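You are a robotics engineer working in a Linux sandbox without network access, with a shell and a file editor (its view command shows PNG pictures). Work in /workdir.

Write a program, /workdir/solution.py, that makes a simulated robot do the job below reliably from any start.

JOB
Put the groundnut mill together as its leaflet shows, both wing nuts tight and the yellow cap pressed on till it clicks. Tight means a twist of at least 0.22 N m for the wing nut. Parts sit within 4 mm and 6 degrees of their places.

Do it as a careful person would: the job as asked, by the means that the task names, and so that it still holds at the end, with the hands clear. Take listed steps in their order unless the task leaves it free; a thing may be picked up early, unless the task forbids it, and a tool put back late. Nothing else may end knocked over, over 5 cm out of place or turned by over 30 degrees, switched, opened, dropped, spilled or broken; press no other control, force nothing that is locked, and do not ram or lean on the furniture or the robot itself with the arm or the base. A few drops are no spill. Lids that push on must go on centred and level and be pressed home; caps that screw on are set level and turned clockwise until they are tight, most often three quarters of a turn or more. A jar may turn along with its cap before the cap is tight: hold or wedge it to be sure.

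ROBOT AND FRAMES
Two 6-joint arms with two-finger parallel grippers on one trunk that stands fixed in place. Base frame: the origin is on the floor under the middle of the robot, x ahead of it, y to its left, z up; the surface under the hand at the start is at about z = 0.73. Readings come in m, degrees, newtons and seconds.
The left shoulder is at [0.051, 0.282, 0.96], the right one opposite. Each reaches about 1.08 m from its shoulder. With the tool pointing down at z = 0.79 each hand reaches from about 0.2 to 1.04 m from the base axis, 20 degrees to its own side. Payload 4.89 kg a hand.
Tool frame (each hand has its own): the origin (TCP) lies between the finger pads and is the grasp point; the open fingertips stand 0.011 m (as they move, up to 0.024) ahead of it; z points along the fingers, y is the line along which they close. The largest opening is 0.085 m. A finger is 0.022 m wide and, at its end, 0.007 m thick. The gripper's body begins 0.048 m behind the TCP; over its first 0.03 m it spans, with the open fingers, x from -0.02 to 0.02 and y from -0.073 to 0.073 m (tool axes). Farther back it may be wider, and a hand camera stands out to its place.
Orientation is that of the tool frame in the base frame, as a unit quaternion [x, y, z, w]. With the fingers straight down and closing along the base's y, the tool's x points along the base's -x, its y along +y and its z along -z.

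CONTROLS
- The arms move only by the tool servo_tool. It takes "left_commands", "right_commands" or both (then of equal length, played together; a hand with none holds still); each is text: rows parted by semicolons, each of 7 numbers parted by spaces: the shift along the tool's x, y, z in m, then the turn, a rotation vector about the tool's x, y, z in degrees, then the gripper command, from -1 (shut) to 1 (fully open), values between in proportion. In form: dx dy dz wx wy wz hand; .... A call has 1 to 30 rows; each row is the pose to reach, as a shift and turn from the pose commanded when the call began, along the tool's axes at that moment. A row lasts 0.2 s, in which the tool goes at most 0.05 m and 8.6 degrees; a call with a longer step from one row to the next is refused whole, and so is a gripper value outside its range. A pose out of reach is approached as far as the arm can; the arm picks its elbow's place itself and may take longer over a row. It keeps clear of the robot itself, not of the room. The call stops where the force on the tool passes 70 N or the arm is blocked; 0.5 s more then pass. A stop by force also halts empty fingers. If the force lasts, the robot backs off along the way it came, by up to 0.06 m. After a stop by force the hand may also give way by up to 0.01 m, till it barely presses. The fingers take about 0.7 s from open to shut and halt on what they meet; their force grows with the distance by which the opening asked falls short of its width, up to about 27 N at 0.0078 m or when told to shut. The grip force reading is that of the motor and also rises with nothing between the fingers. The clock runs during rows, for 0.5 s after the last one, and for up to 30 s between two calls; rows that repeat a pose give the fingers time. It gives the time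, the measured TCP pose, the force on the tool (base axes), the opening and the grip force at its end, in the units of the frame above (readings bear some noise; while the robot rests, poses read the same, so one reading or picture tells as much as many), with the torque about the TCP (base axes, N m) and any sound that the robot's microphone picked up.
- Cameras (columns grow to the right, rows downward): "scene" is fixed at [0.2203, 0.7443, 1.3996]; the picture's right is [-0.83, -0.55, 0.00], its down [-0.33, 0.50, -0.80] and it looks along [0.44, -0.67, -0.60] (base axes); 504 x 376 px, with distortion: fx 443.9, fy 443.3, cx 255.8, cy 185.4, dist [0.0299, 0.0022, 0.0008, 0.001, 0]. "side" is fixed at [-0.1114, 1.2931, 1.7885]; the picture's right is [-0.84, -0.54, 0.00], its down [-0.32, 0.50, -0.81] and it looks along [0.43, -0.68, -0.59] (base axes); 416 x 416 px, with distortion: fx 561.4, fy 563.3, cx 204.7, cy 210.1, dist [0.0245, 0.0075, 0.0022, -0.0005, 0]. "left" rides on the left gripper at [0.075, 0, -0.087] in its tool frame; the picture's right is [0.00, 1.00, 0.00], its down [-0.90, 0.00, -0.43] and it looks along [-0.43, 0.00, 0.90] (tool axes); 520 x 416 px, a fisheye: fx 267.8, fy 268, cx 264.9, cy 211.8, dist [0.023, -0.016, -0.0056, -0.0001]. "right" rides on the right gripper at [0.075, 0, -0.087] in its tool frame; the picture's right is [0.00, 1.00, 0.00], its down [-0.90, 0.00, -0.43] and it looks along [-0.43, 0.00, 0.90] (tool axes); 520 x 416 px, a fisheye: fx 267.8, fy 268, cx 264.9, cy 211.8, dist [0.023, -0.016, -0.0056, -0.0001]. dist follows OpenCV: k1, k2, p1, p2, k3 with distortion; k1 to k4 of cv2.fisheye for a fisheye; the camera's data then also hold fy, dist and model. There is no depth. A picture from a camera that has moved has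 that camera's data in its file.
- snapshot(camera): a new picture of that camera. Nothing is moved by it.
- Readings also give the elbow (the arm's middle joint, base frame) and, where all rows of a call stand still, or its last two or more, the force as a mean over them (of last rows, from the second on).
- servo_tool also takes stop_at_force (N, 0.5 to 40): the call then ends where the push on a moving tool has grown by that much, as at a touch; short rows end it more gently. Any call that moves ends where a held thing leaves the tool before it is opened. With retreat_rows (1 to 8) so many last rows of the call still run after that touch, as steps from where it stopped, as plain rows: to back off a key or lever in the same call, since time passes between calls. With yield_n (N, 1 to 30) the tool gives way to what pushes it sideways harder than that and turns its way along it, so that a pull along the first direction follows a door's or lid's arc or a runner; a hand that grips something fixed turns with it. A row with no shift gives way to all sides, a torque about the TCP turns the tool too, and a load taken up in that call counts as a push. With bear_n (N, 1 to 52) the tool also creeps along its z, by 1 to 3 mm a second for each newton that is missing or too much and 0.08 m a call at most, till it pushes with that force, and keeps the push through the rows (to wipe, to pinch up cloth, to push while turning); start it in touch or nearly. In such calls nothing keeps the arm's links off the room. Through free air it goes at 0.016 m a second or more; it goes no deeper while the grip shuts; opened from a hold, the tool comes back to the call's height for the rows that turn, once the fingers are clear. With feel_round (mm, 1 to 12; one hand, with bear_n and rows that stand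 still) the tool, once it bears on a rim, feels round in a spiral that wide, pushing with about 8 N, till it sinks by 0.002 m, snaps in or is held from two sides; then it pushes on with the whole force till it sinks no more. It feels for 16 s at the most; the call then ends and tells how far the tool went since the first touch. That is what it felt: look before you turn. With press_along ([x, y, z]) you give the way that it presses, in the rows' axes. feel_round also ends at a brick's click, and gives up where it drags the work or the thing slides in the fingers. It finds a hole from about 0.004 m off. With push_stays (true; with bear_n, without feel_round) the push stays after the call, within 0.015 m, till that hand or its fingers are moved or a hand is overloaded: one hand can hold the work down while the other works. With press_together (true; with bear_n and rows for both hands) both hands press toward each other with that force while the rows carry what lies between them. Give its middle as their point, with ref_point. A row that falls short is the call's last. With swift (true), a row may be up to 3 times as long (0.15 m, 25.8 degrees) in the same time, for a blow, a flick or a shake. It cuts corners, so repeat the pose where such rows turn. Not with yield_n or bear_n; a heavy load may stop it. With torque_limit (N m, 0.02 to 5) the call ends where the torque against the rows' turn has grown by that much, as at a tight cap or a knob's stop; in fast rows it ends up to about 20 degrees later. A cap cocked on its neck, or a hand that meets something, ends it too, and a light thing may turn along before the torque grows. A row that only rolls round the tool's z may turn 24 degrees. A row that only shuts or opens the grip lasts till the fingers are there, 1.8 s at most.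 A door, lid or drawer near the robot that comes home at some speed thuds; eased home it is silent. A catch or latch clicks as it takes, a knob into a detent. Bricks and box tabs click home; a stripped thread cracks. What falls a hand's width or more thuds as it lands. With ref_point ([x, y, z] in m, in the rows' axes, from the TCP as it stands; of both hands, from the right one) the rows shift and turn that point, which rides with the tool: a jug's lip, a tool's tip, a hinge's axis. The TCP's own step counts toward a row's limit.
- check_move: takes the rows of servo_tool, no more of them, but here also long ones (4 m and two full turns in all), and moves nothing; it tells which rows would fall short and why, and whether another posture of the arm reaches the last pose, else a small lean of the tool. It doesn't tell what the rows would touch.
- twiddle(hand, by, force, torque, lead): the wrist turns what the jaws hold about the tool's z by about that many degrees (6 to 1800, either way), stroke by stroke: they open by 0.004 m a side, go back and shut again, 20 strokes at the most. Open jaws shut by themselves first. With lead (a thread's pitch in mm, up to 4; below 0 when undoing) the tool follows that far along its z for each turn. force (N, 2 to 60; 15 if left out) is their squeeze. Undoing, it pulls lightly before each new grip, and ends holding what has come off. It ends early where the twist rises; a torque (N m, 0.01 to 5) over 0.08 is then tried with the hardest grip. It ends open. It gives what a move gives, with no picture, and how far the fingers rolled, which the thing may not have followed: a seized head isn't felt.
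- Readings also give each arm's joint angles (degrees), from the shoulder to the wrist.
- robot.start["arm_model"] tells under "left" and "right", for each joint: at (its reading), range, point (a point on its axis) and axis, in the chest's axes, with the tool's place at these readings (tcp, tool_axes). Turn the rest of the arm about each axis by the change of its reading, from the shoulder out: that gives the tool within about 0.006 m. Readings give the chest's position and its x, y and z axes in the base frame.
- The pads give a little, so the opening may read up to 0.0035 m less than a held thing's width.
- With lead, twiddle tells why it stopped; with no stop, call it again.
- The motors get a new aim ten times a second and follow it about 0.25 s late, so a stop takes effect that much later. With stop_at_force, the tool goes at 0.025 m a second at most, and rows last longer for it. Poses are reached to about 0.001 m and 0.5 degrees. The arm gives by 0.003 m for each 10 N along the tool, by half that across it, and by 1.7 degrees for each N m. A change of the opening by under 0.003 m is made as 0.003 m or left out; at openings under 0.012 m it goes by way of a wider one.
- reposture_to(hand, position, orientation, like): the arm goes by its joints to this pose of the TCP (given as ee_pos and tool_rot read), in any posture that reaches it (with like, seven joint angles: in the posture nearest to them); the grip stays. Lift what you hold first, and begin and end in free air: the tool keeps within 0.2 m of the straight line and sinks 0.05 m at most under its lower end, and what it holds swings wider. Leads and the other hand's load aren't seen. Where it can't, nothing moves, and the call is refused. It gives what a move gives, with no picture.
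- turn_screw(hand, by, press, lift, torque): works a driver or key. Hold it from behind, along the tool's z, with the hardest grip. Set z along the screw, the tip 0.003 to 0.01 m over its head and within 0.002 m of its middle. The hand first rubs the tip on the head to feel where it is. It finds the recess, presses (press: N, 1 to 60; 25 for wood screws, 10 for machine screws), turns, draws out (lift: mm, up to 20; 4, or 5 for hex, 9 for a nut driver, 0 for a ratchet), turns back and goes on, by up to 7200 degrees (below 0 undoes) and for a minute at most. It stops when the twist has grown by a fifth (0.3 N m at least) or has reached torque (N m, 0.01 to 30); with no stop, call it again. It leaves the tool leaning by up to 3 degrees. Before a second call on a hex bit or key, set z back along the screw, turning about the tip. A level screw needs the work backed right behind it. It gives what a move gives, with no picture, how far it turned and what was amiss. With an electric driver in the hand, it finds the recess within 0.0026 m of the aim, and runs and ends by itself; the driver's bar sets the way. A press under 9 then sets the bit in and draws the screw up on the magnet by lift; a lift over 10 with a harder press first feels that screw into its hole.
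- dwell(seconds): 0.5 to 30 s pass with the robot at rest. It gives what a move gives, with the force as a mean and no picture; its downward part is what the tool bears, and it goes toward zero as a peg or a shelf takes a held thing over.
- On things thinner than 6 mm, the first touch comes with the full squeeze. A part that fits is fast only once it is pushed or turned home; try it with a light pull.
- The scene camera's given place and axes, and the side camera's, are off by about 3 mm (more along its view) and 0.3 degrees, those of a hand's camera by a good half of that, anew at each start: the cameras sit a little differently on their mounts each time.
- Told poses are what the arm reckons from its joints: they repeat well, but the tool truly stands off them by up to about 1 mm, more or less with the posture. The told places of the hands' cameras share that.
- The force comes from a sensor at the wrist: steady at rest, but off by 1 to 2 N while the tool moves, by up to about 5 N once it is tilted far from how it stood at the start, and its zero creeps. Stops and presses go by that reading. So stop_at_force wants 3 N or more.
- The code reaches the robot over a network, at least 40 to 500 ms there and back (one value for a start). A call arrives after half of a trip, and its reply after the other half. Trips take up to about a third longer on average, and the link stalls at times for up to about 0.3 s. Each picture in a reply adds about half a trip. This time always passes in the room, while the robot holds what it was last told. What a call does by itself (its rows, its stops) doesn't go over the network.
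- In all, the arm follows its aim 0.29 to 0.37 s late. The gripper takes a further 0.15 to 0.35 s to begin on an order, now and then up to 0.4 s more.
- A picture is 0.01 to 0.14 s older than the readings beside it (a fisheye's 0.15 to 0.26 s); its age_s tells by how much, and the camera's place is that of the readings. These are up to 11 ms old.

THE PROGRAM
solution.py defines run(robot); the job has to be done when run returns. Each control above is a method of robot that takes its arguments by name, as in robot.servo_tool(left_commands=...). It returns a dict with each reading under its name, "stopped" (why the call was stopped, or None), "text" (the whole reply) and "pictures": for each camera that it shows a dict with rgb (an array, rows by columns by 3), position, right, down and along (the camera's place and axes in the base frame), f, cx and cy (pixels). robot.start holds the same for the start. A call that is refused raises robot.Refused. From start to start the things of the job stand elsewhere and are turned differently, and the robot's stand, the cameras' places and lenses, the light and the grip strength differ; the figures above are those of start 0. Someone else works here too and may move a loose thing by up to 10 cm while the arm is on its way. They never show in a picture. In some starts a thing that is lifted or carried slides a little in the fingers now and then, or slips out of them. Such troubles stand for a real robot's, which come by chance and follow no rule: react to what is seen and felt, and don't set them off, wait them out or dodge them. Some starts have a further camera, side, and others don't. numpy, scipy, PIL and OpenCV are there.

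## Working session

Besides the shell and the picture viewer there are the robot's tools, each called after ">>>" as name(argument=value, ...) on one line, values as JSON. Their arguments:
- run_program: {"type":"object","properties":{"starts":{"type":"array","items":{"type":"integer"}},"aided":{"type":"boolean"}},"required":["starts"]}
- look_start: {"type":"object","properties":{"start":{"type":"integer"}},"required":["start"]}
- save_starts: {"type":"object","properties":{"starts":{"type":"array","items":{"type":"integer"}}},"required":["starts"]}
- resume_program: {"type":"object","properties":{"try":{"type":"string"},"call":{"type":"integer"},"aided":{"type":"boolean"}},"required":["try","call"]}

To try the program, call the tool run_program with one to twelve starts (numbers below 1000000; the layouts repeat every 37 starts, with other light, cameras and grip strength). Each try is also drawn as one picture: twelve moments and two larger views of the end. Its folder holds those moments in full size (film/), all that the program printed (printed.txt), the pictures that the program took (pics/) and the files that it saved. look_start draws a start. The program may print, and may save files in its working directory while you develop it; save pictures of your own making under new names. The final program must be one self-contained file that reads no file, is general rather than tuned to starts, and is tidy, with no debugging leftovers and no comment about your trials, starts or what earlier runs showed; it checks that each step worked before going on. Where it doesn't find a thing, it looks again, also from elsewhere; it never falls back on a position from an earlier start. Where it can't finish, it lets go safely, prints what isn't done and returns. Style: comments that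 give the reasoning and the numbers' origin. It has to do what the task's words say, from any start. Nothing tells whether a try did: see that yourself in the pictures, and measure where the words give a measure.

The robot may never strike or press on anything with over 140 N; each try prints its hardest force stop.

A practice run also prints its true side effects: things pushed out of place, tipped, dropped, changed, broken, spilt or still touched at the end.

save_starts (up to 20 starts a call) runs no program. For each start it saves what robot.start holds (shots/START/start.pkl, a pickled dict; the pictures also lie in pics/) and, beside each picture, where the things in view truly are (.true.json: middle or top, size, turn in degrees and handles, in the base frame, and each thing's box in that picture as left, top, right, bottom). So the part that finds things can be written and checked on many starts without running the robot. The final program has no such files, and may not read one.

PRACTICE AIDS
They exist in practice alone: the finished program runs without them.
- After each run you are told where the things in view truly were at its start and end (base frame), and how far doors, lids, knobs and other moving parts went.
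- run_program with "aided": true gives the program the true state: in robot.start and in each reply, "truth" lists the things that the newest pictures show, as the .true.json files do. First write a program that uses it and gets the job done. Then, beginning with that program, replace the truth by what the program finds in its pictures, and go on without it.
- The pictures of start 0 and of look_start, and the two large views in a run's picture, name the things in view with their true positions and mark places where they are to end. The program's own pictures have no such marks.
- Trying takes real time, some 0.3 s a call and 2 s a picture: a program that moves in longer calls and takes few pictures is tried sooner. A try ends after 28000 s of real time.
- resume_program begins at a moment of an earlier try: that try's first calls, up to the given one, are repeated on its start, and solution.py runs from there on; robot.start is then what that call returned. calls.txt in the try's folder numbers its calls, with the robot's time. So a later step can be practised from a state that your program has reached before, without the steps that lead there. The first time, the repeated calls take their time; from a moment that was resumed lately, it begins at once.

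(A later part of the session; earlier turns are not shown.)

```bash
cd /workdir; python3 lg.py 060 488 773 830 | cut -c1-220; cat src/f_stereo.py; sed -n 140,260p src/e_find.py
```

```text
 773.8 . 335 r 11 [0.7956 0.0335 0.9967] roll -95.2 tilt 0.2 w 0.0832 F [-0.5, -0.2, 0.0] tw 0.01
 773.8 MILL base [0.8636 0.0758 0.8232] sup 0.25 moved [-0.5 -0.3 0.] rot [0. 0. 0.1] ERR [-1.4 0.8 0.2] yaw -0.0 tilt 0/0.0 [96, 97]
 773.8 REFIT spindle [0.8644 0.0765 0.8514] sup 0.25 moved [1.2 -0. 0.] rot [0. 0. 0.1] ERR [-0.6 0.5 -0.6] yaw 5.3 tilt 0/0.0 [96, 97]
 773.8 SEATED plate [0.8636 0.0754 0.8136] sup 0.08 moved [0. -0.4 -0.3] rot [0. 0. -3.1] ERR [-1.4 0.4 -60.4] yaw -3.1 tilt 5/0.0 colour 0.6001 [96, 97]
 773.8 SEATED plate [0.8639 0.076 0.872] sup 0.40 moved [0.3 0.2 58.2] rot [-4.9 -3.1 0.1] ERR [-1.1 1. -2.] yaw 0.0 tilt 5/5.8 colour 0.8744 [96, 97]
 773.8 STEP 336 advance 7 plate
 776.8 . 337 r 4 [0.796 0.0337 1.0112] roll -95.2 tilt 0.2 w 0.0832 F [-0.7, -0.5, 0.0] tw -0.00
 783.6 . 338 r 30 [0.4516 -0.5004 1.0814] roll 31.2 tilt 0.1 w 0.0832 F [-0.5, -0.3, -0.5] tw 0.02
 784.5 . 339 r 1 [0.4507 -0.5009 1.0803] roll 31.4 tilt 0.1 w 0.0832 F [-0.7, -0.1, 0.0] tw -0.00
 792.4 . 340 l 30 [0.8638 0.0331 1.0218] roll -76.3 tilt 14.9 w 0.0000 F [-0.5, 1.5, -0.2] tw -0.01
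 793.3 . 341 l 1 [0.8632 0.0342 1.023] roll -76.3 tilt 14.9 w 0.0000 F [-0.2, 1.8, -0.1] tw 0.01
 795.3 . 342 l 6 [0.8637 0.0329 0.9434] roll -76.9 tilt 15.1 w 0.0000 F [0.1, 1.1, 0.1] tw -0.00
 797.6 . 343 l 8 [0.8635 0.0337 0.9153] roll -76.4 tilt 15.4 w 0.0000 F [-0.4, 1.2, -0.5] tw -0.00 [S]
 800.4 . 344 l 10 [0.8633 0.0335 0.9089] roll -76.2 tilt 15.1 w 0.0000 F [-4.4, 1.8, 28.5] tw -0.10 [S]
 802.6 . 345 l 7 [0.8647 0.0339 0.9797] roll -76.3 tilt 15.0 w 0.0000 F [-0.1, 1.2, -0.2] tw 0.01
 802.6 RETRY why the left arm fell short
 802.6 STEP 345 recover 7 plate
 804.2 . 346 l 4 [0.8645 0.0339 0.9965] roll -76.3 tilt 15.0 w 0.0000 F [0.0, 1.2, -0.5] tw 0.01
 807.2 . 347 l 7 [0.8547 0.0799 0.9975] roll -84.9 tilt 0.3 w 0.0850 F [0.5, 0.5, 0.4] tw 0.01
 810.4 . 349 l 11 [0.8544 0.0799 0.9967] roll 94.6 tilt 0.1 w 0.0850 F [0.4, 0.2, -0.2] tw 0.01
 810.4 MILL base [0.8641 0.0761 0.8232] sup 0.15 moved [0.4 0.3 0.] rot [0. 0. 1.1] ERR [-0.9 1.1 0.2] yaw 1.1 tilt 0/0.0 [98, 99]
 812.3 . 351 l 4 [0.8545 0.0798 1.0216] roll 94.6 tilt 0.1 w 0.0850 F [0.3, 0.0, -0.1] tw 0.01
 817.9 . 352 l 24 [0.6155 0.5139 1.0494] roll -23.2 tilt 0.4 w 0.0850 F [0.5, -0.1, -0.4] tw -0.00
 819.7 . 354 l 4 [0.6572 0.5148 1.0499] roll -21.9 tilt 0.5 w 0.0850 F [-0.2, 0.8, -0.4] tw 0.00
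 822.5 . 356 l 9 [0.757 0.4954 1.0497] roll -18.2 tilt 15.1 w 0.0850 F [1.0, 0.3, 0.1] tw -0.01
 824.4 . 358 l 4 [0.7974 0.4947 1.0497] roll -17.2 tilt 15.2 w 0.0850 F [0.9, 0.1, -0.5] tw -0.02
 828.4 . 360 l 15 [0.6975 0.3951 1.0505] roll 70.3 tilt 0.1 w 0.0850 F [0.0, 0.4, 0.2] tw 0.02
 830.0 . 362 l 3 [0.7374 0.3946 1.0497] roll 70.4 tilt 0.1 w 0.0850 F [0.3, 0.6, -0.4] tw 0.00


def stereo_points(near, far):
    """Points on the surfaces that two views show, the second taken a little further along x.

    Both are mapped onto the table's plane, where a thing's height turns into a shift along x.
    """
    pixel = 0.0015
    plane = grid(near.eye * (1, 1, 0) + (-0.3, -0.5, TABLE), near.eye * (1, 1, 0) + (0.65, 0.5, TABLE), pixel)[:, :, 0].swapaxes(0, 1)
    images, masks = zip(*[(sample(v.rgb, p).astype(np.uint8), sample(v.unscreened, p) > 0.99)
                          for v in (near, far) for p in [v.project(plane)]])
    matcher = cv2.StereoSGBM_create(-24, 96, 5, P1=400, P2=2400, disp12MaxDiff=1, uniquenessRatio=15,
                                    speckleWindowSize=60, speckleRange=1)
    pad = ((0, 0), (72, 24), (0, 0))
    disparity = matcher.compute(*[np.pad(image, pad) for image in images])[:, 72:-24] / 16
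    # Only where the picture changes along x is the shift measured rather than guessed.
    contrast = length(cv2.Sobel(images[0], cv2.CV_32F, 1, 0)) / 14
    rows, columns = np.nonzero(masks[0] & (disparity > 0.5) & (contrast > 3))
    seen = masks[1][rows, np.maximum(columns - disparity[rows, columns].astype(int), 0)]
    rows, columns = rows[seen], columns[seen]
    base = length(far.eye - near.eye)
    return near.eye + (plane[rows, columns] - near.eye) * (base / (base + pixel * disparity[rows, columns]))[:, None]


def map_surfaces(views):
    """Points, one per 6 mm cell, of all that rises from the table and that two pairs of views agree on."""
    clouds = [stereo_points(near, far) for near, far in zip(views[::2], views[1::2])]
    clouds = [c[c[:, 2] > TABLE + 0.015] for c in clouds]
    clouds = [c[np.unique(c // 0.003, axis=0, return_index=True)[1]] for c in clouds]
    points = np.vstack(clouds)
    votes = sum(cKDTree(c).query(points, k=[3], distance_upper_bound=0.006)[0][:, 0] < 1 for c in clouds)
    points = points[votes >= 2]
    return points[np.unique(points // 0.006, axis=0, return_index=True)[1]]


def without_strays(points):
    """Fewer than seven points together are noise."""
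    return points[cKDTree(points).query(points, k=[7], distance_upper_bound=0.015)[0][:, 0] < 1]
    """The poses that far views cannot tell from a toppled part's: end for end, leaning otherwise, or slid along a shaft."""
    if part.kind is SPINDLE:
        return [pose @ shift(z=z) for pose in (part.pose, end_for_end(part)) for z in np.linspace(-0.04, 0.04, 9)]
    if part.kind is CAP:  # it is about as wide as it is high
        turns = [np.eye(4), DOWN, *[turn(UP, yaw) @ turn(*ON_SIDE) for yaw in range(0, 180, 20)]]
        return [shift(*part.middle[:2]) @ rested(CAP, turned, max(TABLE, part.skin[:, 2].min())) for turned in turns]
    frame = rest_frame(part)
    return [frame @ turn(UP, yaw) @ turn(Y, pitch) @ inverse(frame) @ part.pose for yaw in (0, 180) for pitch in (0, 15, -15)]


def best_look_alike(part, views, others):
    """The support of the best match among a part's look-alikes in close views, and that match."""
    for _ in range(2):
        tries = [Part(part.kind, pose) for pose in look_alikes(part)]
        support, part = max(((fit(p, views, rest_play(p, 0.003), others, rest_frame(p)), p) for p in tries), key=lambda f: f[0])
    return support, part


def is_still_there(part, views, others):
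    near, others, seen = best_views(part, views, 4), neighbours(part, others, 0.15), Part(part.kind, part.pose)
    support = fit(seen, near, rest_play(part, 0.0015), others, rest_frame(part)) if len(near) > 1 else 0
    return support > 1.25 * SEEN and is_shown(seen, near, support, 0.35, others) and length(seen.middle - part.middle) < 0.003


def right_way_up(cap, views):
    """The cap's pose, turned over if the views have the dark hole at its other end."""
    evidence = 0.0
    for view, (end, sign) in itertools.product(views, ((cap.pose, -1), (end_for_end(cap), 1))):
        facing = -end[:3, 2] @ unit(view.eye - end[:3, 3])
        spots = apply(end, [[r * turn(UP, a)[:3, 0] for a in range(0, 360, 30)] for r in (0.0005, 0.002, 0.007)])
        red, green, _ = np.moveaxis(sample(view.rgb, view.project(spots)), -1, 0)
        if facing > 0.2 and view.colours_at(spots)[2, :, COLOURS.index('yellow')].mean() > 0.6:
            light = red + green
            evidence += sign * facing * (0.7 - light[:2].min() / np.median(light[2])) / length(view.eye - cap.middle)
    return end_for_end(cap) if evidence > 0 else cap.pose


def cover(part, surfaces):
    """The share of a part that has some surface over it, as a piece of something taller or a picture in the leaflet has."""
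    over = surfaces[surfaces[:, 2] > part.skin[:, 2].max() + 0.025]
    return (cKDTree(over[:, :2]).query(part.skin[::7, :2], distance_upper_bound=0.006)[0] < 1).mean()


def plausibility(part, volume, known):
    """Parts are laid out on bare wood, within about 0.35 m of the base."""
    x, y = np.rint((part.middle - AREA[0, 0])[:2] / CELL).astype(int)
    cells = np.s_[max(x - 30, 0):x + 31, max(y - 30, 0):y + 31]
    away = cKDTree(part.skin[:, :2]).query(AREA[cells][..., :2])[0]
    ring = (away > 0.008) & (away < 0.03)
    for other in neighbours(part, known, 0.15):
        ring &= cKDTree(other.skin[:, :2]).query(AREA[cells][..., :2])[0] > 0.008
    covered = volume[0][cells][..., COLOURS.index('dark in shade'):].max(-1)[ring].sum() / (ring.sum() + 1)
    return -0.3 * covered - sum(max(0, length((part.middle - p.middle)[:2]) - 0.35) for p in known if p.kind is BASE)


def overlaps(part, others):
    most = 0.4 if part.kind is SPINDLE else 0.08  # far views place a fallen spindle only roughly on what it lies across
    return any((other.distance(part.skin) < -0.001).mean() > most for other in neighbours(part, others, 0.15))


def find_parts(kinds, views, known, surfaces, toppled=False, last_seen=(), doubt=lambda part: 0):
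    """The best match in the views for each of the kinds; those that nothing matches are left out.

    Spacers are also sought lying, and so is everything if it may have toppled. Real parts score over 0.4
    and chance matches mostly under 0.3; a part that is hidden now keeps the place where it was last seen.
    """
    def matches(kind, first, last, parts):
        for rest in range(len(kind.rests) if kind is SPACER or toppled else 1):
            for merit, part in candidates(kind, rest, volume, last)[first:]:
                near, others = best_views(part, views, 4), neighbours(part, parts, 0.15)
                covered = 0 if kind in (BASE, PLATE, BRIDGE) else np.clip(3 * cover(part, surfaces) - 0.3, 0, 1)
                if len(near) > 1 and colour_share(part, near, others) > 0.1:
                    score = fit_resting(part, near, others) + 0.4 * merit - 0.05 * (rest > 0) - 0.3 * covered
                    if kind is SPINDLE and not rest:
                        # It can stand only in its holder, which is a surer sign than the colour of its small collar.
                        score, near = score - 0.35 + (find_holder(part, views)[0] if score > 0.2 else 0), None
                    yield score + plausibility(part, volume, parts) - doubt(part), part, near

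    def nested(kind, parts):
        """A slim part that falls into the hopper or the pan stands in its tube. An empty tube scores 0.3 at most."""
        for vessel in (p for p in parts if p.kind in (HOPPER, PAN) and p.pose[2, 3] < TABLE + 0.005):
            part = Part(kind, vessel.pose)
            support = fit(part, best_views(part, views, 4), rest_play(part, 0.002), [vessel])
            if support > 0.42:
                yield support, part, None

    def best_match(kind, parts):
        """The worth of the kind's best match that is not among the parts, and that match."""
        few = 6 + 2 * kinds.count(kind)
        if kind not in pools:
            pools[kind] = [*((0.3, part, None) for part in last_seen if part.kind is kind), *matches(kind, 0, few, parts),
                           *(nested(kind, parts) if toppled and kind in (BUSH, WORM, SPACER) else ())]
        free = [(score * (min(1, 0.1 + 1.5 * colour_share(part, near, parts)) if near else 1), part)
                for score, part, near in pools[kind] if part not in parts and not overlaps(part, parts)]
        worth, part = max(free, key=lambda match: match[0], default=(0, None))
        if worth < 0.4 and kind not in widened:  # other things of its colour, such as jars' lids, can fill the first places
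            widened.add(kind)
            pools[kind] += matches(kind, few, few + 20, parts)
            return best_match(kind, parts)
        if part: part.score = worth, sorted([0, *[f[0] for f in free]])[-2]  #dbg
        return worth, part

    def choose(*bars):
        """Gives each of the kinds in turn its best match if that passes the first bar; those left over get the next bar."""
        total, found = 0, []
        for bar in bars:
            for kind in (collections.Counter(kinds) - collections.Counter(part.kind for part in found)).elements():
                worth, part = best_match(kind, known + found)
                if worth > bar:
                    total, found = total + worth, found + [part]
        return total, found

    # A false match can be made up of smaller real parts, or be a piece of a larger one: each way of choosing guards against one.
    volume, pools, widened = colour_volume(views), {}, set()
    return max(choose(0.5, 0.2), choose(0.2), key=lambda choice: choice[0])[1]
```

```bash
cd /workdir; ls; wc -l src/*.py; ls runs | tail -12
```

```text
build.py
bundle.py
cam.py
col.pkl
dev.py
e1.py
exp1.py
exp2.py
exp3.py
exp4.py
exp5.py
exp6.py
exp7.py
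lg.py
lib0.py
lib1.py
m0.pkl
m1.pkl
o0.txt
o1.txt
off.py
p_451.py
p_bar.py
p_crank.py
p_drop.py
pics
plan_view.py
rot.pkl
runs
shots
show.py
solution.py
src
src_025
src_028
src_033
src_037
src_043
src_050
src_052
src_057
src_060
start0
summ.py
t_14.py
t_423.py
t_443.py
t_451.py
t_451b.py
t_a.py
t_arm.py
t_b.py
t_bar.py
t_bar2.py
t_c.py
t_cal.py
t_cap.py
t_cap2.py
t_close.py
t_col.py
t_cs.py
t_dark.py
t_det.py
t_det2.py
t_dk.py
t_f.py
t_feat.py
t_feat2.py
t_g.py
t_h.py
t_h2.py
t_hop.py
t_k.py
t_k2.py
t_k3.py
t_k4.py
t_k5.py
t_k6.py
t_k7.py
t_k8.py
t_k9.py
t_keep.py
t_l.py
t_lay.py
t_m.py
t_mask.py
t_mem.py
t_mill.py
t_mill2.py
t_mill3.py
t_p.py
t_p2.py
t_p3.py
t_p4.py
t_p5.py
t_reach.py
t_reg.py
t_s.py
t_slip.py
t_sp.py
t_sp2.py
t_st.py
t_t.py
t_w.py
tools_edit.py
tools_truth.py
v
   226 src/a_shapes.py
    43 src/b_parts.py
    77 src/c_gripper.py
   242 src/d_view.py
   254 src/e_find.py
    38 src/f_stereo.py
   346 src/g_arm.py
   297 src/h_plan.py
   740 src/i_job.py
   148 src/y_debug.py
  2411 total
057_start456
057_start480
058_start450
059_start450
060_start457
060_start459
060_start461
060_start462
060_start463
060_start465
060_start466
060_start488
```

```bash
cd /workdir; cat src/d_view.py
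```

```text
# --------------------------------------------------------------------------------------- pictures

class Part:
    """A shape at a pose."""

    def __init__(self, kind, pose):
        self.kind, self.pose = kind, pose
        self.studied = False  # seen from close by

    @property
    def middle(self):
        return apply(self.pose, (self.kind.low + self.kind.high) / 2)

    @property
    def skin(self):
        return apply(self.pose, self.kind.skin)

    def distance(self, points):
        return self.kind.distance(apply(inverse(self.pose), points))

    def hides(self, points, eye):
        back = inverse(self.pose)
        return self.kind.hides(apply(back, points), apply(back, eye))


def camera_pose(picture):
    T = shift(*picture['position'])
    u, _, v = np.linalg.svd(np.column_stack([picture[k] for k in ('right', 'down', 'along')]))
    T[:3, :3] = u @ v
    return T


def sample(image, pixels):
    """The image's values at pixels (an array of rows by columns by 2); 0 outside it."""
    return cv2.remap(image, pixels.astype(np.float32), None, cv2.INTER_LINEAR)


COLOURS = ('dark', 'steel', 'dark in shade', 'steel in shade', 'red', 'blue', 'yellow')


class View:
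    """A picture from a hand camera."""

    def __init__(self, picture, arm):
        self.arm = arm
        self.focal, self.centre = np.array([picture['f'], picture['fy']]), np.array([picture['cx'], picture['cy']])
        self.bend = np.r_[picture['dist'][3::-1], 1]
        self.hand = Part(gripper(arm.opening), arm.pose)
        self.rgb = cv2.GaussianBlur(picture['rgb'].astype(np.float32), (0, 0), 0.6)

    @property
    def pose(self):
        """Taken from the tool's reading, not the picture's own: then what that reading is off by cancels in a grip."""
        return self.hand.pose @ self.arm.mount

    @property
    def eye(self):
        return self.pose[:3, 3]

    def project(self, points):
        p = apply(inverse(self.pose), points)
        r = length(p[..., :2]) + 1e-12
        angle = np.minimum(np.arctan2(r, p[..., 2]), 1.4)
        return self.centre + self.focal * p[..., :2] * (angle * np.polyval(self.bend, angle ** 2) / r)[..., None]

    def shows(self, pixels):
        """The fisheye's picture is a circle of about 1.04 rad, cut by the sensor's sides."""
        size = np.array(self.rgb.shape[1::-1])
        return (length((pixels - self.centre) / self.focal) < 1.0) & np.all((pixels > 4) & (pixels < size - 5), axis=-1)

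    def unscreened(self):
        """1 at the pixels that show the room, 0 at the fingers and outside the lens's circle."""
        rows, columns = self.rgb.shape[:2]
        pixels = np.stack(np.meshgrid(np.arange(2, columns, 4), np.arange(2, rows, 4)), -1)
        angles = (pixels - self.centre) / self.focal
        rays = np.dstack([angles * np.sinc(length(angles) / np.pi)[..., None], np.cos(length(angles))])
        screened = self.hand.hides(apply(self.pose, 0.25 * rays.reshape(-1, 3)), self.eye).reshape(rays.shape[:2])
        free = ndimage.binary_erosion(~screened, iterations=2, border_value=1) & self.shows(pixels)
        return cv2.resize(free.astype(np.float32), (columns, rows), interpolation=cv2.INTER_NEAREST)

    def colours(self):
        """How well each pixel matches each of COLOURS (0 to 255), and last whether it shows the room.

        Light and colour cast change, so colours are taken relative to the table's wood in the same picture.
        """
        table = self.project(grid((0.58, -0.1, TABLE), (0.92, 0.45, TABLE), 0.006)[:, :, 0])
        seen = sample(self.unscreened, table) > 0.5
        if seen.sum() > 300:
            self.arm.wood = np.median(sample(self.rgb, table)[seen], axis=0)
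        r, g, b = np.moveaxis(np.log((self.rgb + 8) / (self.arm.wood + 8)), -1, 0)
        light, cool = (r + g + b) / 3, b - r

        def ramp(value, zero, one):
            return np.clip((value - zero) / (one - zero), 0, 1)

        # Each ramp spans the gap between the wood and the parts of that colour. Wood in deep shade can pass for
        # dark or steel, so these have a second ramp, further out.
        blue = ramp(cool, 0.7, 1.0)
        match = {'red': ramp(r - g, 0.2, 0.4), 'blue': blue,
                 'yellow': ramp(g - b - np.maximum(r - g, 0) / 2, 0.12, 0.3),
                 'dark': ramp(cool - 0.6 * light, 0.25, 0.5) * ramp(light, 0.15, -0.1) * ramp(cool, -0.08, 0.12) * (1 - blue),
                 'steel': ramp(cool, 0.12, 0.28) * ramp(light, -0.7, -0.4) * (1 - blue)}
        match['dark in shade'] = match['dark'] * ramp(cool - 0.6 * light, 0.5, 0.8)
        match['steel in shade'] = match['steel'] * ramp(cool, 0.27, 0.42)
        return np.dstack([np.rint(255 * m * self.unscreened).astype(np.uint8) for m in (*map(match.get, COLOURS), 1)])

    def colours_at(self, points):
        return sample(self.colours, self.project(points)) / np.float32(255)

    def screen(self, part):
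        """From now on the view tells nothing about what lies behind the part."""
        cv2.fillConvexPoly(self.unscreened, cv2.convexHull(self.project(part.skin).astype(np.int32)), 0)
        self.colours[self.unscreened == 0] = 0


STEP = 0.5  # px between the samples across an edge
CLEAR_EDGE = 8.0  # grey levels per px: well over wood grain and noise, well under a part's outline
SEEN = 0.2  # least share of a part's edges that the pictures show where the part really is


class Edges:
    """A part's visible edges in some views, with how sharply each picture changes across them."""

    def __init__(self, part, views, others=(), reach=3.0):
        self.offsets = np.arange(-reach, reach + STEP / 2, STEP)
        self.none = np.empty((0, 3)), np.empty((0, 3)), np.empty((0, len(self.offsets)))
        self.points, self.slopes, self.profiles = map(np.vstack, zip(self.none, *[self.read(part, view, others) for view in views]))

    def read(self, part, view, others):
        eye = apply(inverse(part.pose), view.eye)
        local, directions = part.kind.edges(eye)
        points, directions = apply(part.pose, local), directions @ part.pose[:3, :3].T
        pixels = view.project(points)
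        along = view.project(points + 1e-4 * directions) - pixels
        k = np.flatnonzero(view.shows(pixels) & (length(along) * length(points - view.eye) > 1e-4 * 0.3 * view.focal[0]))
        for screen in (view.hand, part, *others):
            k = k[~screen.hides(points[k], view.eye)]
        if not len(k):
            return self.none
        points, pixels, along = points[k], pixels[k], unit(along[k])
        across = along[:, ::-1] * (1, -1)
        slopes = np.stack([((view.project(points + 1e-4 * e) - pixels) * across).sum(1) / 1e-4 for e in np.eye(3)], 1)
        line = pixels[:, None] + self.offsets[:, None] * across[:, None]

        def change(way):
            return length(sample(view.rgb, line + 0.7 * way[:, None]) - sample(view.rgb, line - 0.7 * way[:, None])) / 2.4

        # An edge that runs another way than the model's changes the picture along the model's edge, too.
        return points, slopes, np.maximum(change(across) - 0.7 * change(along), 0)

    def motion(self, frame):
        """px that each edge moves across itself per metre and radian of a step in the given frame."""
        axes = frame[:3, :3]
        return np.hstack([self.slopes @ axes, np.cross(self.points - frame[:3, 3], self.slopes) @ axes])

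    def peaks(self):
        """For each edge the offset (px) of the nearest sharp change in the picture, and its weight (0 to 1)."""
        p = self.profiles
        before, at, after = p[:, :-2], p[:, 1:-1], p[:, 2:]
        weight = at ** 2 / (at ** 2 + CLEAR_EDGE ** 2) * ((at > before) & (at >= after))
        k = np.argmax(weight * np.exp(-self.offsets[1:-1] ** 2 / 4), axis=1)
        before, at, after, weight = (a[np.arange(len(k)), k] for a in (before, at, after, weight))
        return self.offsets[1:-1][k] + STEP * (after - before) / np.maximum(4 * at - 2 * before - 2 * after, 1e-6) * (weight > 0), weight

    def support(self):
        """The share of the edges that the pictures show where the model has them."""
        offset, weight = self.peaks()
        return (weight * np.exp(-offset ** 2 / 2)).sum() / (len(weight) + 8)


def solve(motion, offset, weight):
    """Robust least squares for a step, in units of its expected size."""
    step = np.zeros(motion.shape[1])
    for tolerance in (2.0, 1.2, 0.8, 0.6):
        w = weight / (1 + ((motion @ step - offset) / tolerance) ** 2) ** 2
        step = np.linalg.solve(motion.T @ (w[:, None] * motion) + np.eye(len(step)), motion.T @ (w * offset))
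    return step


def search(edges, motion):
    """The step that puts most edges on sharp changes: random steps, drawn ever closer round the best."""
    random = np.random.default_rng(0)
    every = slice(None, None, 1 + len(motion) // 500)
    motion, profiles = motion[every], edges.profiles[every]
    profiles = profiles ** 2 / (profiles ** 2 + (1.5 * CLEAR_EDGE) ** 2)
    mean, spread = np.zeros(motion.shape[1]), np.eye(motion.shape[1])
    for blur in (1.5, 1.0, 0.6, 0.4):
        smooth = ndimage.gaussian_filter1d(profiles, blur / STEP, axis=1)
        steps = np.vstack([mean, random.multivariate_normal(mean, spread, 700)])
        k = np.clip(np.rint((steps @ motion.T - edges.offsets[0]) / STEP).astype(int), 0, len(edges.offsets) - 1)
        merit = smooth[np.arange(len(motion)), k].mean(1) - 0.002 * (steps ** 2).sum(1)
        best = steps[np.argsort(-merit)[:40]]
        mean, spread = best[:5].mean(0), np.cov(best.T) + 1e-4 * np.eye(len(mean))
    return mean


def fit(part, views, play, others=(), frame=None, wide=True):
    """Moves the part to where the views show its edges, and returns their support.

    play is the expected size of the shifts along, and the turns about, the axes of frame
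    (level axes at the part's middle, if none is given).
    """
    frame = shift(*part.middle) if frame is None else frame
    play = np.r_[play[:3], np.radians(play[3:])]
    free = np.flatnonzero(play)
    for stage in ('search', 'refine', 'refine')[not wide:]:
        edges = Edges(part, views, others, 12.0 if stage == 'search' else 3.0)
        if len(edges.points) < 12:
            return 0.0
        motion = (edges.motion(frame) * play)[:, free]
        step = np.zeros(6)
        step[free] = search(edges, motion) if stage == 'search' else solve(motion, *edges.peaks())
        moved = nudge(frame, step * play)
        part.pose, frame = moved @ inverse(frame) @ part.pose, moved
    return Edges(part, views, others).support()


def even_out(part, views, play, others):
    """Puts a standing part at the mean of where each view alone shows it: a joint fit sides with one of two views that disagree."""
    alone = [Part(part.kind, part.pose) for _ in views]
    for seen, view in zip(alone, views):
        fit(seen, [view], play, others)
    part.pose = part.pose @ turn(UP, np.mean([wrap(yaw_of(seen.pose) - yaw_of(part.pose)) for seen in alone]))
    part.pose[:2, 3] = np.mean([seen.pose[:2, 3] for seen in alone], axis=0)


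def best_fit(tries, *arguments):
    """Fits each of the tries; returns the best support and its part."""
    return max(((fit(part, *arguments), part) for part in tries), key=lambda result: result[0])


def calibrate(views):
    """Corrects an arm's camera mount by where it sees its own open fingers, which are alike in all the views."""
    view = copy.copy(views[0])
    view.rgb, view.hand = np.median([v.rgb for v in views], axis=0), Part(FINGER_EDGES, view.hand.pose)
    fingers = Part(FINGER_EDGES, view.hand.pose)
    if fit(fingers, [view], (0.002, 0.002, 0.002, 0, 0, 0), frame=view.pose) > SEEN:
        view.arm.mount = inverse(fingers.pose) @ view.pose
```

```bash
cd /workdir; sed -n 1,380p src/i_job.py
```

```text
# ----------------------------------------------------------------------------------------- the job

# Where the hands look over the table from: x, y, yaw and pitch. At this height they clear all that stands on it.
# At a yaw near 150 the camera is on the hand's far side and sees behind the mill.
STATIONS = {'left': [(0.64, 0.50, 0, 0), (0.78, 0.48, 0, 15), (0.72, 0.38, 80, 0), (0.80, 0.24, 150, 0), (0.76, 0.20, 0, 15),
                     (0.72, 0.14, -80, 0), (0.62, 0.18, 0, 0)],
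            'right': [(0.64, -0.12, 0, 0), (0.78, -0.15, 0, 15), (0.71, -0.01, 80, 0), (0.70, -0.13, -80, 0), (0.755, -0.11, -140, 0)]}
STATION_HEIGHT = 1.05
LARGEST_FIRST = [PLATE, BRIDGE, HOPPER, PAN, BURR, CRANK, WORM, SPINDLE, BUSH, CAP, NUT, SPACER]
PITCH = 0.0013  # of the posts' thread
WINGS_FREE = 0.048  # an opening at which the fingers pass round a wing nut
NUDGE = np.array((0.0004, 0.0004, 0.5))  # along x and y, and about z: about the play of a bar on the posts
CAP_HOME = 0.2318  # the cap's top over the table, once it has clicked
TIGHT_NUT = 0.34  # N m; the task asks for 0.22, and the wrist's reading is good to about 0.04


class Job:
    def __init__(self, robot):
        self.arms = [Arm(robot, 'left'), Arm(robot, 'right')]
        self.done = 0  # how many of the seats are finished
        self.mill, self.loose, self.holder = [], [], []  # the mill begins with its base
        self.surfaces = np.empty((0, 3))  # of all other things
        self.area = None  # where the parts lay at first, which is certain to be table
        self.first_look = [], []  # the views and the parts of the first survey
        self.mirages, self.hemmed_in = [], []
        self.active = self.studied_by = self.taken_from = None
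        self.seat_in_doubt = False
        self.surveys = self.setbacks = self.detours = 0
        self.random = np.random.default_rng(0)

    @property
    def parts(self):
        return self.mill + self.loose + self.holder

    @property
    def seat(self):
        return SEATS[self.done]

    def mounted(self, kind):
        return next(p for p in self.mill if p.kind is kind)

    def relief(self, *without, also=(), scatter=0.004):
        """All that stands on the table. Stereo points are sparse and scatter, so they are widened."""
        surfaces = [self.surfaces + scatter * way for way in (X, -X, Y, -Y)]
        return Relief(*surfaces, *[p.skin for p in self.parts if p not in without], *also)

    def future_mill(self, until=len(SEATS)):
        return [apply(self.mill[0].pose @ shift(seat.x, 0, seat.z), seat.kind.skin) for seat in SEATS[self.done:until]]

    def park(self, arm):
        pose = shift(*WAITING * (1, arm.side, 1)) @ DOWN
        if length((arm.pose - pose)[:3, 3]) > 0.01:
            arm.travel(pose, self.relief())

    def use(self, arm):
        """Only one arm works at a time; the other waits out of its way."""
        if arm is not self.active:
            self.park(next(other for other in self.arms if other is not arm))
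            self.active = arm

    def arm_for(self, point):
        """The working arm, unless the other one reaches the point better."""
        return max(self.arms, key=lambda arm: min(arm.spare(shift(*point) @ DOWN), 0.02) + 0.005 * (arm is self.active))

    # Seeing

    def survey(self):
        """Looks over the table with both hands, each time from other places. The views come in pairs, for stereo."""
        views, relief = [], self.relief()
        offset = self.random.uniform(-0.03, 0.03, 2) * (self.surveys > 0)
        for arm in sorted(self.arms, key=lambda a: a is not self.active):
            self.use(arm)
            for x, y, yaw, pitch in STATIONS[arm.name]:
                pose = shift(*offset + (x, y), STATION_HEIGHT) @ turn(UP, yaw) @ turn(Y, -pitch) @ DOWN
                arm.travel(pose, relief)
                views.append(arm.look())
                arm.follow([shift(x=0.04) @ pose], BRISK)
                views.append(arm.look())
            if not self.surveys:
                calibrate([view for view in views if view.arm is arm])
        self.surveys += 1
        note('survey', views=views)  #dbg
        self.take_stock(views)

    def take_stock(self, views):
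        """Finds the mill, the loose parts and everything else on the table."""
        surfaces, views = without_strays(map_surfaces(views)), views[::2]
        self.find_mill(views, surfaces)
        self.find_loose(views, surfaces)
        # The parts' models are more exact than the stereo points on them, which scatter by some millimetres.
        near_parts = Relief(*[p.skin for p in self.parts], *self.future_mill()).height(surfaces, ROOMY)
        self.surfaces = without_strays(surfaces[(near_parts < TABLE + 0.001) | (surfaces[:, 2] > near_parts + 0.03)])
        if self.area is None and len(self.loose) > len(SEATS) / 2:
            self.area = Delaunay([p.middle[:2] for p in self.parts])
            self.first_look = views, [Part(p.kind, p.pose) for p in self.parts]
            for part in self.loose:
                part.studied = is_upright(part)  # as it was laid out
        if self.area is None:
            raise Retry('the parts are not to be seen')
        self.hemmed_in = list(filter(self.will_be_hemmed_in, neighbours(self.mill[0], self.loose)))
        self.studied_by = None
        note('found', job=self)  #dbg

    def find_mill(self, views, surfaces):
        if self.mill and self.refit_mill(best_views(self.mill[0], views, 4), 0.003):
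            return
        found = find_parts([BASE], views, [], surfaces)
        if not found:
            raise Retry('the base is not to be seen')
        if not self.mill:
            self.mill = found
        else:
            self.move_mill(min((found[0].pose @ turn(UP, a) for a in (0, 180)), key=lambda T: angle_between(T, self.mill[0].pose)))

    def find_loose(self, views, surfaces):
        for view, part in itertools.product(views, self.mill[1:]):
            view.screen(part)
        kept = [part for part in self.loose if is_still_there(part, views, self.parts)]
        missing = collections.Counter(seat.kind for seat in SEATS[len(self.mill) - 1:]) - collections.Counter(p.kind for p in kept)
        found = find_parts(sorted(missing.elements(), key=LARGEST_FIRST.index), views, self.mill + self.holder + kept, surfaces,
                           self.area is not None, [part for part in self.loose if part not in kept], self.doubt)
        self.loose = kept + found
        for cap in (part for part in self.loose if part.kind is CAP and self.area is not None):
            cap.pose = right_way_up(cap, views)
        self.holder = [find_holder(p, views)[1] for p in found if p.kind is SPINDLE and is_upright(p)] or self.holder

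    def doubt(self, part):
        """What speaks against a match: that it has been tried in vain, or that its colour was there from the start,
        unless it can be a part that was overlooked then."""
        def refutations(match):
            return sum(m.kind is match.kind and length(m.middle - match.middle) < 0.01 for m in self.mirages)

        views, parts = self.first_look
        one_missed = sum(p.kind is part.kind and not refutations(p) for p in parts) < sum(seat.kind is part.kind for seat in SEATS)
        overlooked = one_missed and (is_upright(part) or part.kind is SPACER)
        colour = colour_share(part, best_views(part, views, 4), neighbours(part, parts, 0.15))
        return 0.1 * refutations(part) + 0.6 * (not overlooked) * max(0, colour - 0.25)

    def refute(self, part, why='is not where it was'):
        self.loose.remove(part)
        self.mirages.append(part)
        return Retry(f'the {part.kind.name} {why}')

    def will_be_hemmed_in(self, part):
        """Whether there will be no good grip on a part when its turn comes, because the mill has grown in the way."""
        its_turn = max(k for k, seat in enumerate(SEATS) if seat.kind is part.kind)
        relief = self.relief(*self.loose, also=self.future_mill(its_turn))
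        return not any(grip.cost < 5 for grip in find_grips(self.arms, part, relief, grip_poses(part)))

    def move_mill(self, base_pose):
        move = base_pose @ inverse(self.mill[0].pose)
        for part in self.mill:
            part.pose = move @ part.pose

    def refit_mill(self, views, play):
        base = Part(BASE, self.mill[0].pose)
        support = fit(base, views, (play, play, 0, 0, 0, 400 * play), self.mill[1:])
        if support > SEEN:
            even_out(base, views, (0.001, 0.001, 0, 0, 0, 0.4), self.mill[1:])
        note('mill', part=base, views=views, support=support, before=self.mill[0].pose)  #dbg
        if support > SEEN:  #dbg
            self.move_mill(base.pose)
        return support > SEEN

    def refit(self, part, views, play, frame=None):
        """Fits a known part anew, and returns whether the views show it. A hexagon that may be far off is tried at three turns."""
        yaws = (0, 20, -20) if part.kind.period == 60 and play[5] > 1 and is_standing(part) else (0,)
        support, seen = best_fit([Part(part.kind, part.pose @ turn(UP, a)) for a in yaws], views, play, neighbours(part, self.parts), frame)
        note('refit', part=seen, views=views, support=support, before=part.pose)  #dbg
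        if not is_shown(seen, views, support):
            return False
        part.pose = right_way_up(seen, views) if part.kind is CAP else seen.pose
        return True

    def look_round(self, arm, point):
        """Two views from opposite sides of a point, so that what the camera's mount is off by cancels out."""
        self.use(arm)
        way, relief = np.copysign(1, arm.posture(arm.pose)[2]), self.relief()
        pose = arm.drawn_in(point, 85 * way)
        swept = np.vstack([apply(pose @ turn(UP, a), hand_points(OPEN)[::5]) for a in range(0, 360, 20)])
        arm.travel(arm.drawn_in(pose[:3, 3] + max(0, relief.lift(swept, ROOMY) + 0.012) * UP, 85 * way), relief)
        views = [arm.look()]
        arm.roll(180 * way)
        return views + [arm.look()]

    def study_mill(self, arm):
        """Measures the mill with the arm that is to work on it: each arm has its own small errors."""
        top = max(p.skin[:, 2].max() for p in self.mill)
        views = self.look_round(arm, np.r_[self.mill[0].pose[:2, 3], top + 0.045])
        self.studied_by = None
        if not self.refit_mill(views, 0.002):
            raise Retry('the base is not where it was')
        # The bush, the spindle and the cap have play; the latest of them marks the axis and hides the one before.
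        for guide in [p for p in self.mill if p.kind in (BUSH, SPINDLE, CAP)][-1:]:
            play = 0.0007, 0.0007, 0, 0, 0, guide.kind.period / 60
            if self.refit(guide, views, play):
                even_out(guide, views, play, neighbours(guide, self.mill))
        self.studied_by = arm
        return views

    def study_toppled(self, part):
        views = self.look_round(self.arm_for(part.middle + 0.1 * UP), part.middle + 0.07 * UP)
        support, seen = best_look_alike(part, views, neighbours(part, self.parts))
        note('toppled', part=seen, views=views, support=support, before=part.pose)  #dbg
        if not is_shown(seen, views, support):
            raise self.refute(part)
        part.pose, part.studied = raised(seen.pose, max(0, TABLE - seen.skin[:, 2].min())), True
        if part.kind is CAP:
            part.pose = right_way_up(part, views)

    def check_load(self, arm, view):
        """Measures how the part is held. It can slide along the pads, swing between them and spin about its own axis."""
        held, kind = arm.held, arm.load.kind
        frame = shift(*apply(arm.pose, (fingertip(arm.opening) - 0.005) * UP))
        across, along = arm.pose[:3, 1], held.pose[:3, 2]
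        frame[:3, :3] = np.column_stack([unit(np.cross(across, along)), across, np.cross(unit(np.cross(across, along)), across)])
        play = np.array((0.001, 0.0003, 0.001, 1.5 if kind is HOPPER else 0.15, 1.0, 0.7 * (kind.period > 0 and kind is not SPINDLE)))
        slid = Part(kind, held.pose)
        support, wide_support = fit(held, [view], play, self.mill, frame, wide=False), fit(slid, [view], 3.5 * play, self.mill, frame)
        note('load', part=slid if wide_support > support + 0.08 else held, views=[view], support=support, before=arm.held.pose, arm=arm, why='%.2f' % wide_support)  #dbg
        # A wide search gains up to 0.07 by chance.
        if wide_support > support + 0.08:
            support, held = wide_support, slid
        if support < 0.45 and not is_shown(held, [view], support):
            raise Retry(f'the {kind.name} has shifted in the fingers')
        arm.load.pose = inverse(arm.pose) @ held.pose

    def check_base(self, view, held):
        """Makes sure that the mill has not been moved meanwhile; the load may hide much of it."""
        base = Part(BASE, self.mill[0].pose)
        support = fit(base, [view], (0.001, 0.001, 0, 0, 0, 0.3), [*self.mill[1:], held])
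        note('target', part=base, views=[view], support=support, before=self.mill[0].pose)  #dbg
        if support < 0.7 * SEEN or length(base.middle - self.mill[0].middle) > 0.0045:
            raise Retry('the base is not where it was')

    def find_on_mill(self, views, near):
        """The part that the views show in the present seat or caught above it, or None.

        Without a pose to start near, each of its turns is tried.
        """
        seat = self.seat
        pose, others = self.seat_pose(seat, near), self.mill[:self.done + 1]
        yaws = range(0, seat.kind.period, 20) if near is None and seat.kind in (NUT, CRANK) else (0,)

        def best(rises, tilt):
            tries = [Part(seat.kind, raised(pose, rise) @ turn(UP, yaw)) for yaw in yaws for rise in rises]
            play = 0.0007, 0.0007, 0.0015, tilt, tilt, 6 * (seat.kind.period > 0)
            support, part = max(((fit(p, views, play, others, p.pose), p) for p in tries), key=lambda f: f[0])
            note('seated', part=part, views=views, support=support, before=pose, colour=float(colour_share(part, views)))  #dbg
            return support * is_shown(part, views, support), part

        support, part = best((0, -THREAD / 2, -THREAD) if near is None and seat.kind is NUT else (0,), 0)
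        if support < 0.42:
            caught = best([*np.subtract(seat.entries, seat.z), *np.arange(0.008, seat.entries[0] - seat.z, 0.008)], 3)
            if caught[0] > max(support, SEEN) + 0.1:
                support, part = caught
        return part if support else None

    def check_seat(self, arm, near=None):
        """Returns whether the present seat's part is on the mill. If it is caught above its seat it counts as loose."""
        part = self.find_on_mill(self.study_mill(arm), near)
        del self.mill[self.done + 1:]
        self.seat_in_doubt = False
        if part is None:
            return False
        if part.pose[2, 3] > TABLE + self.seat.z + 0.004:
            self.loose.append(part)
        else:
            rise = part.pose[2, 3] - TABLE - self.seat.z if part.kind is NUT else 0
            self.mill.append(Part(part.kind, raised(self.seat_pose(self.seat, part.pose), rise)))
        return True

    # Handling

    def grips(self, part, rough=False):
        """Grips on a part. The working arm is preferred; after setbacks chance has a say, so that they do not repeat."""
        if any(burdens(other, part) for other in neighbours(part, self.loose, 0.15)):
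            return []
        grips = find_grips(self.arms, part, self.relief(part), grip_poses(part, rough))
        if rough and not grips:
            grips = self.tight_grips(part, part)
        return [grip._replace(cost=grip.cost + 0.7 * (grip.arm is not self.active) + self.setbacks * self.random.random() / 2) for grip in grips]

    def tight_grips(self, part, *without):
        """The last resort: grips with little to spare, to which the hand has to feel its way down."""
        poses = [*grip_poses(part, pitches=FINE_PITCHES), *end_grip_poses(part)]
        return find_grips(self.arms, part, self.relief(*without, scatter=0), poses)

    def take(self, part, planner, for_mill=False):
        """Plans, looks at the part from just over the grip, plans again if it lies otherwise, and takes it.

        Returns the plan, or None if there is none.
        """
        if not part.studied and (part.kind is CAP or not is_standing(part)):
            self.study_toppled(part)
        for _ in range(6):
            plan = planner(part)
            if plan is None:
                return None
            grip, arm = plan.grip, plan.grip.arm
            note('plan', plan=plan, part=part)  #dbg
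            if for_mill and self.studied_by is not arm:
                self.study_mill(arm)
                continue
            self.use(arm)
            arm.travel(raised(grip.pose, grip.hover), self.relief(), grip.opening)
            before, middle = part.pose, part.middle
            if not self.refit(part, [arm.look()], (0.002, 0.002, 0, 0, 0, rest_play(part, 0.002)[5]), rest_frame(part)):
                raise self.refute(part)
            # The spindle's flats are hard to see; the width of the grip will tell how they stand.
            if length(part.middle - middle) < 0.003 and angle_between(part.pose, before) < (22 if part.kind is SPINDLE else 3.5):
                break
        else:
            raise self.refute(part)
        if part.kind is SPINDLE and is_upright(part):
            part.pose = shift(*part.middle - middle) @ before
        pose = part.pose @ inverse(before) @ grip.pose
        self.close_on(arm, pose, part.kind, grip.width)
        self.loose.remove(part)
        if part.skin[:, 2].min() < TABLE + 2 * BOARD:
            self.taken_from = pose @ grip.held.pose
        arm.load = Part(part.kind, inverse(arm.pose) @ pose @ grip.held.pose)
        arm.load.pose[1, 3] = grip.held.pose[1, 3]  # the fingers centre it between them
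        if part.kind is SPINDLE and arm.opening > 0.014:  # 13.2 mm across its flats, 15.2 across its corners
            arm.load.pose = arm.load.pose @ turn(UP, 30)
        return plan

    def close_on(self, arm, pose, kind, width):
        """From over the pose down to it, and shuts the fingers."""
        opening = arm.asked
        arm.settle(raised(pose, arm.pose[2, 3] - pose[2, 3]))
        if arm.follow([pose], SLOW, stop_at_force=5) and arm.pose[2, 3] > pose[2, 3] + 0.003:
            raise Retry(f'the fingers came down on something at the {kind.name}')
        arm.set_fingers(0.0)
        if abs(arm.opening - width) > 0.004 or arm.opening < 0.0015:
            arm.set_fingers(opening)
            raise Retry(f'the fingers did not get the {kind.name}')

    def let_go(self, arm, opening=None):
        """Opens the fingers and lifts them clear. Returns the part, at the pose at which it was let go."""
        part, arm.load = arm.held, None
        arm.set_fingers(opening or min(round(arm.opening + 0.014, 3), OPEN))
        arm.lift(0.025)
        return part

    def put_down(self, arm, goal, **guard):
        arm.travel(raised(goal, 0.02) @ inverse(arm.load.pose), self.relief(), **guard)
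        arm.touch(0.035)
        part = self.let_go(arm)
        if lean(part.pose) < 12:
            part.pose = shift(*goal[:3, 3]) @ turn(UP, heading(goal[:3, 0]))
        self.loose.append(part)
        return part

    def put_back(self, arm):
        """Returns the load to where it was taken from, by touch; if it hangs on something, it is left there."""
        try:
            self.put_down(arm, self.taken_from, stop_at_force=12)
        except Retry:
            self.seat_in_doubt = True
            if arm.load:
                arm.touch(arm.foot + 0.01, SLOW)
                self.let_go(arm)
            raise

    def stage(self, part, keep_free=()):
        """Moves a part to a free spot within easy reach, and returns whether it could. The spindle stays in its holder."""
        def planner(part):
            reserved = self.relief(part, also=[*keep_free, *self.future_mill()])
            return plan_staging(self.grips(part, rough=part.kind not in BARS), part, self.relief(part), reserved, self.area)

        plan = None if part.kind is SPINDLE and is_upright(part) else self.take(part, planner)
        if plan and lean(self.put_down(plan.grip.arm, plan.goal).pose) > 0.1:
            self.survey()
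        return plan is not None or part.kind in BARS and self.drag(part)

    def drag(self, bar):
        """Slides a bar that cannot be taken at its hub, and returns whether it could. It is too heavy to be lifted by an eye."""
```

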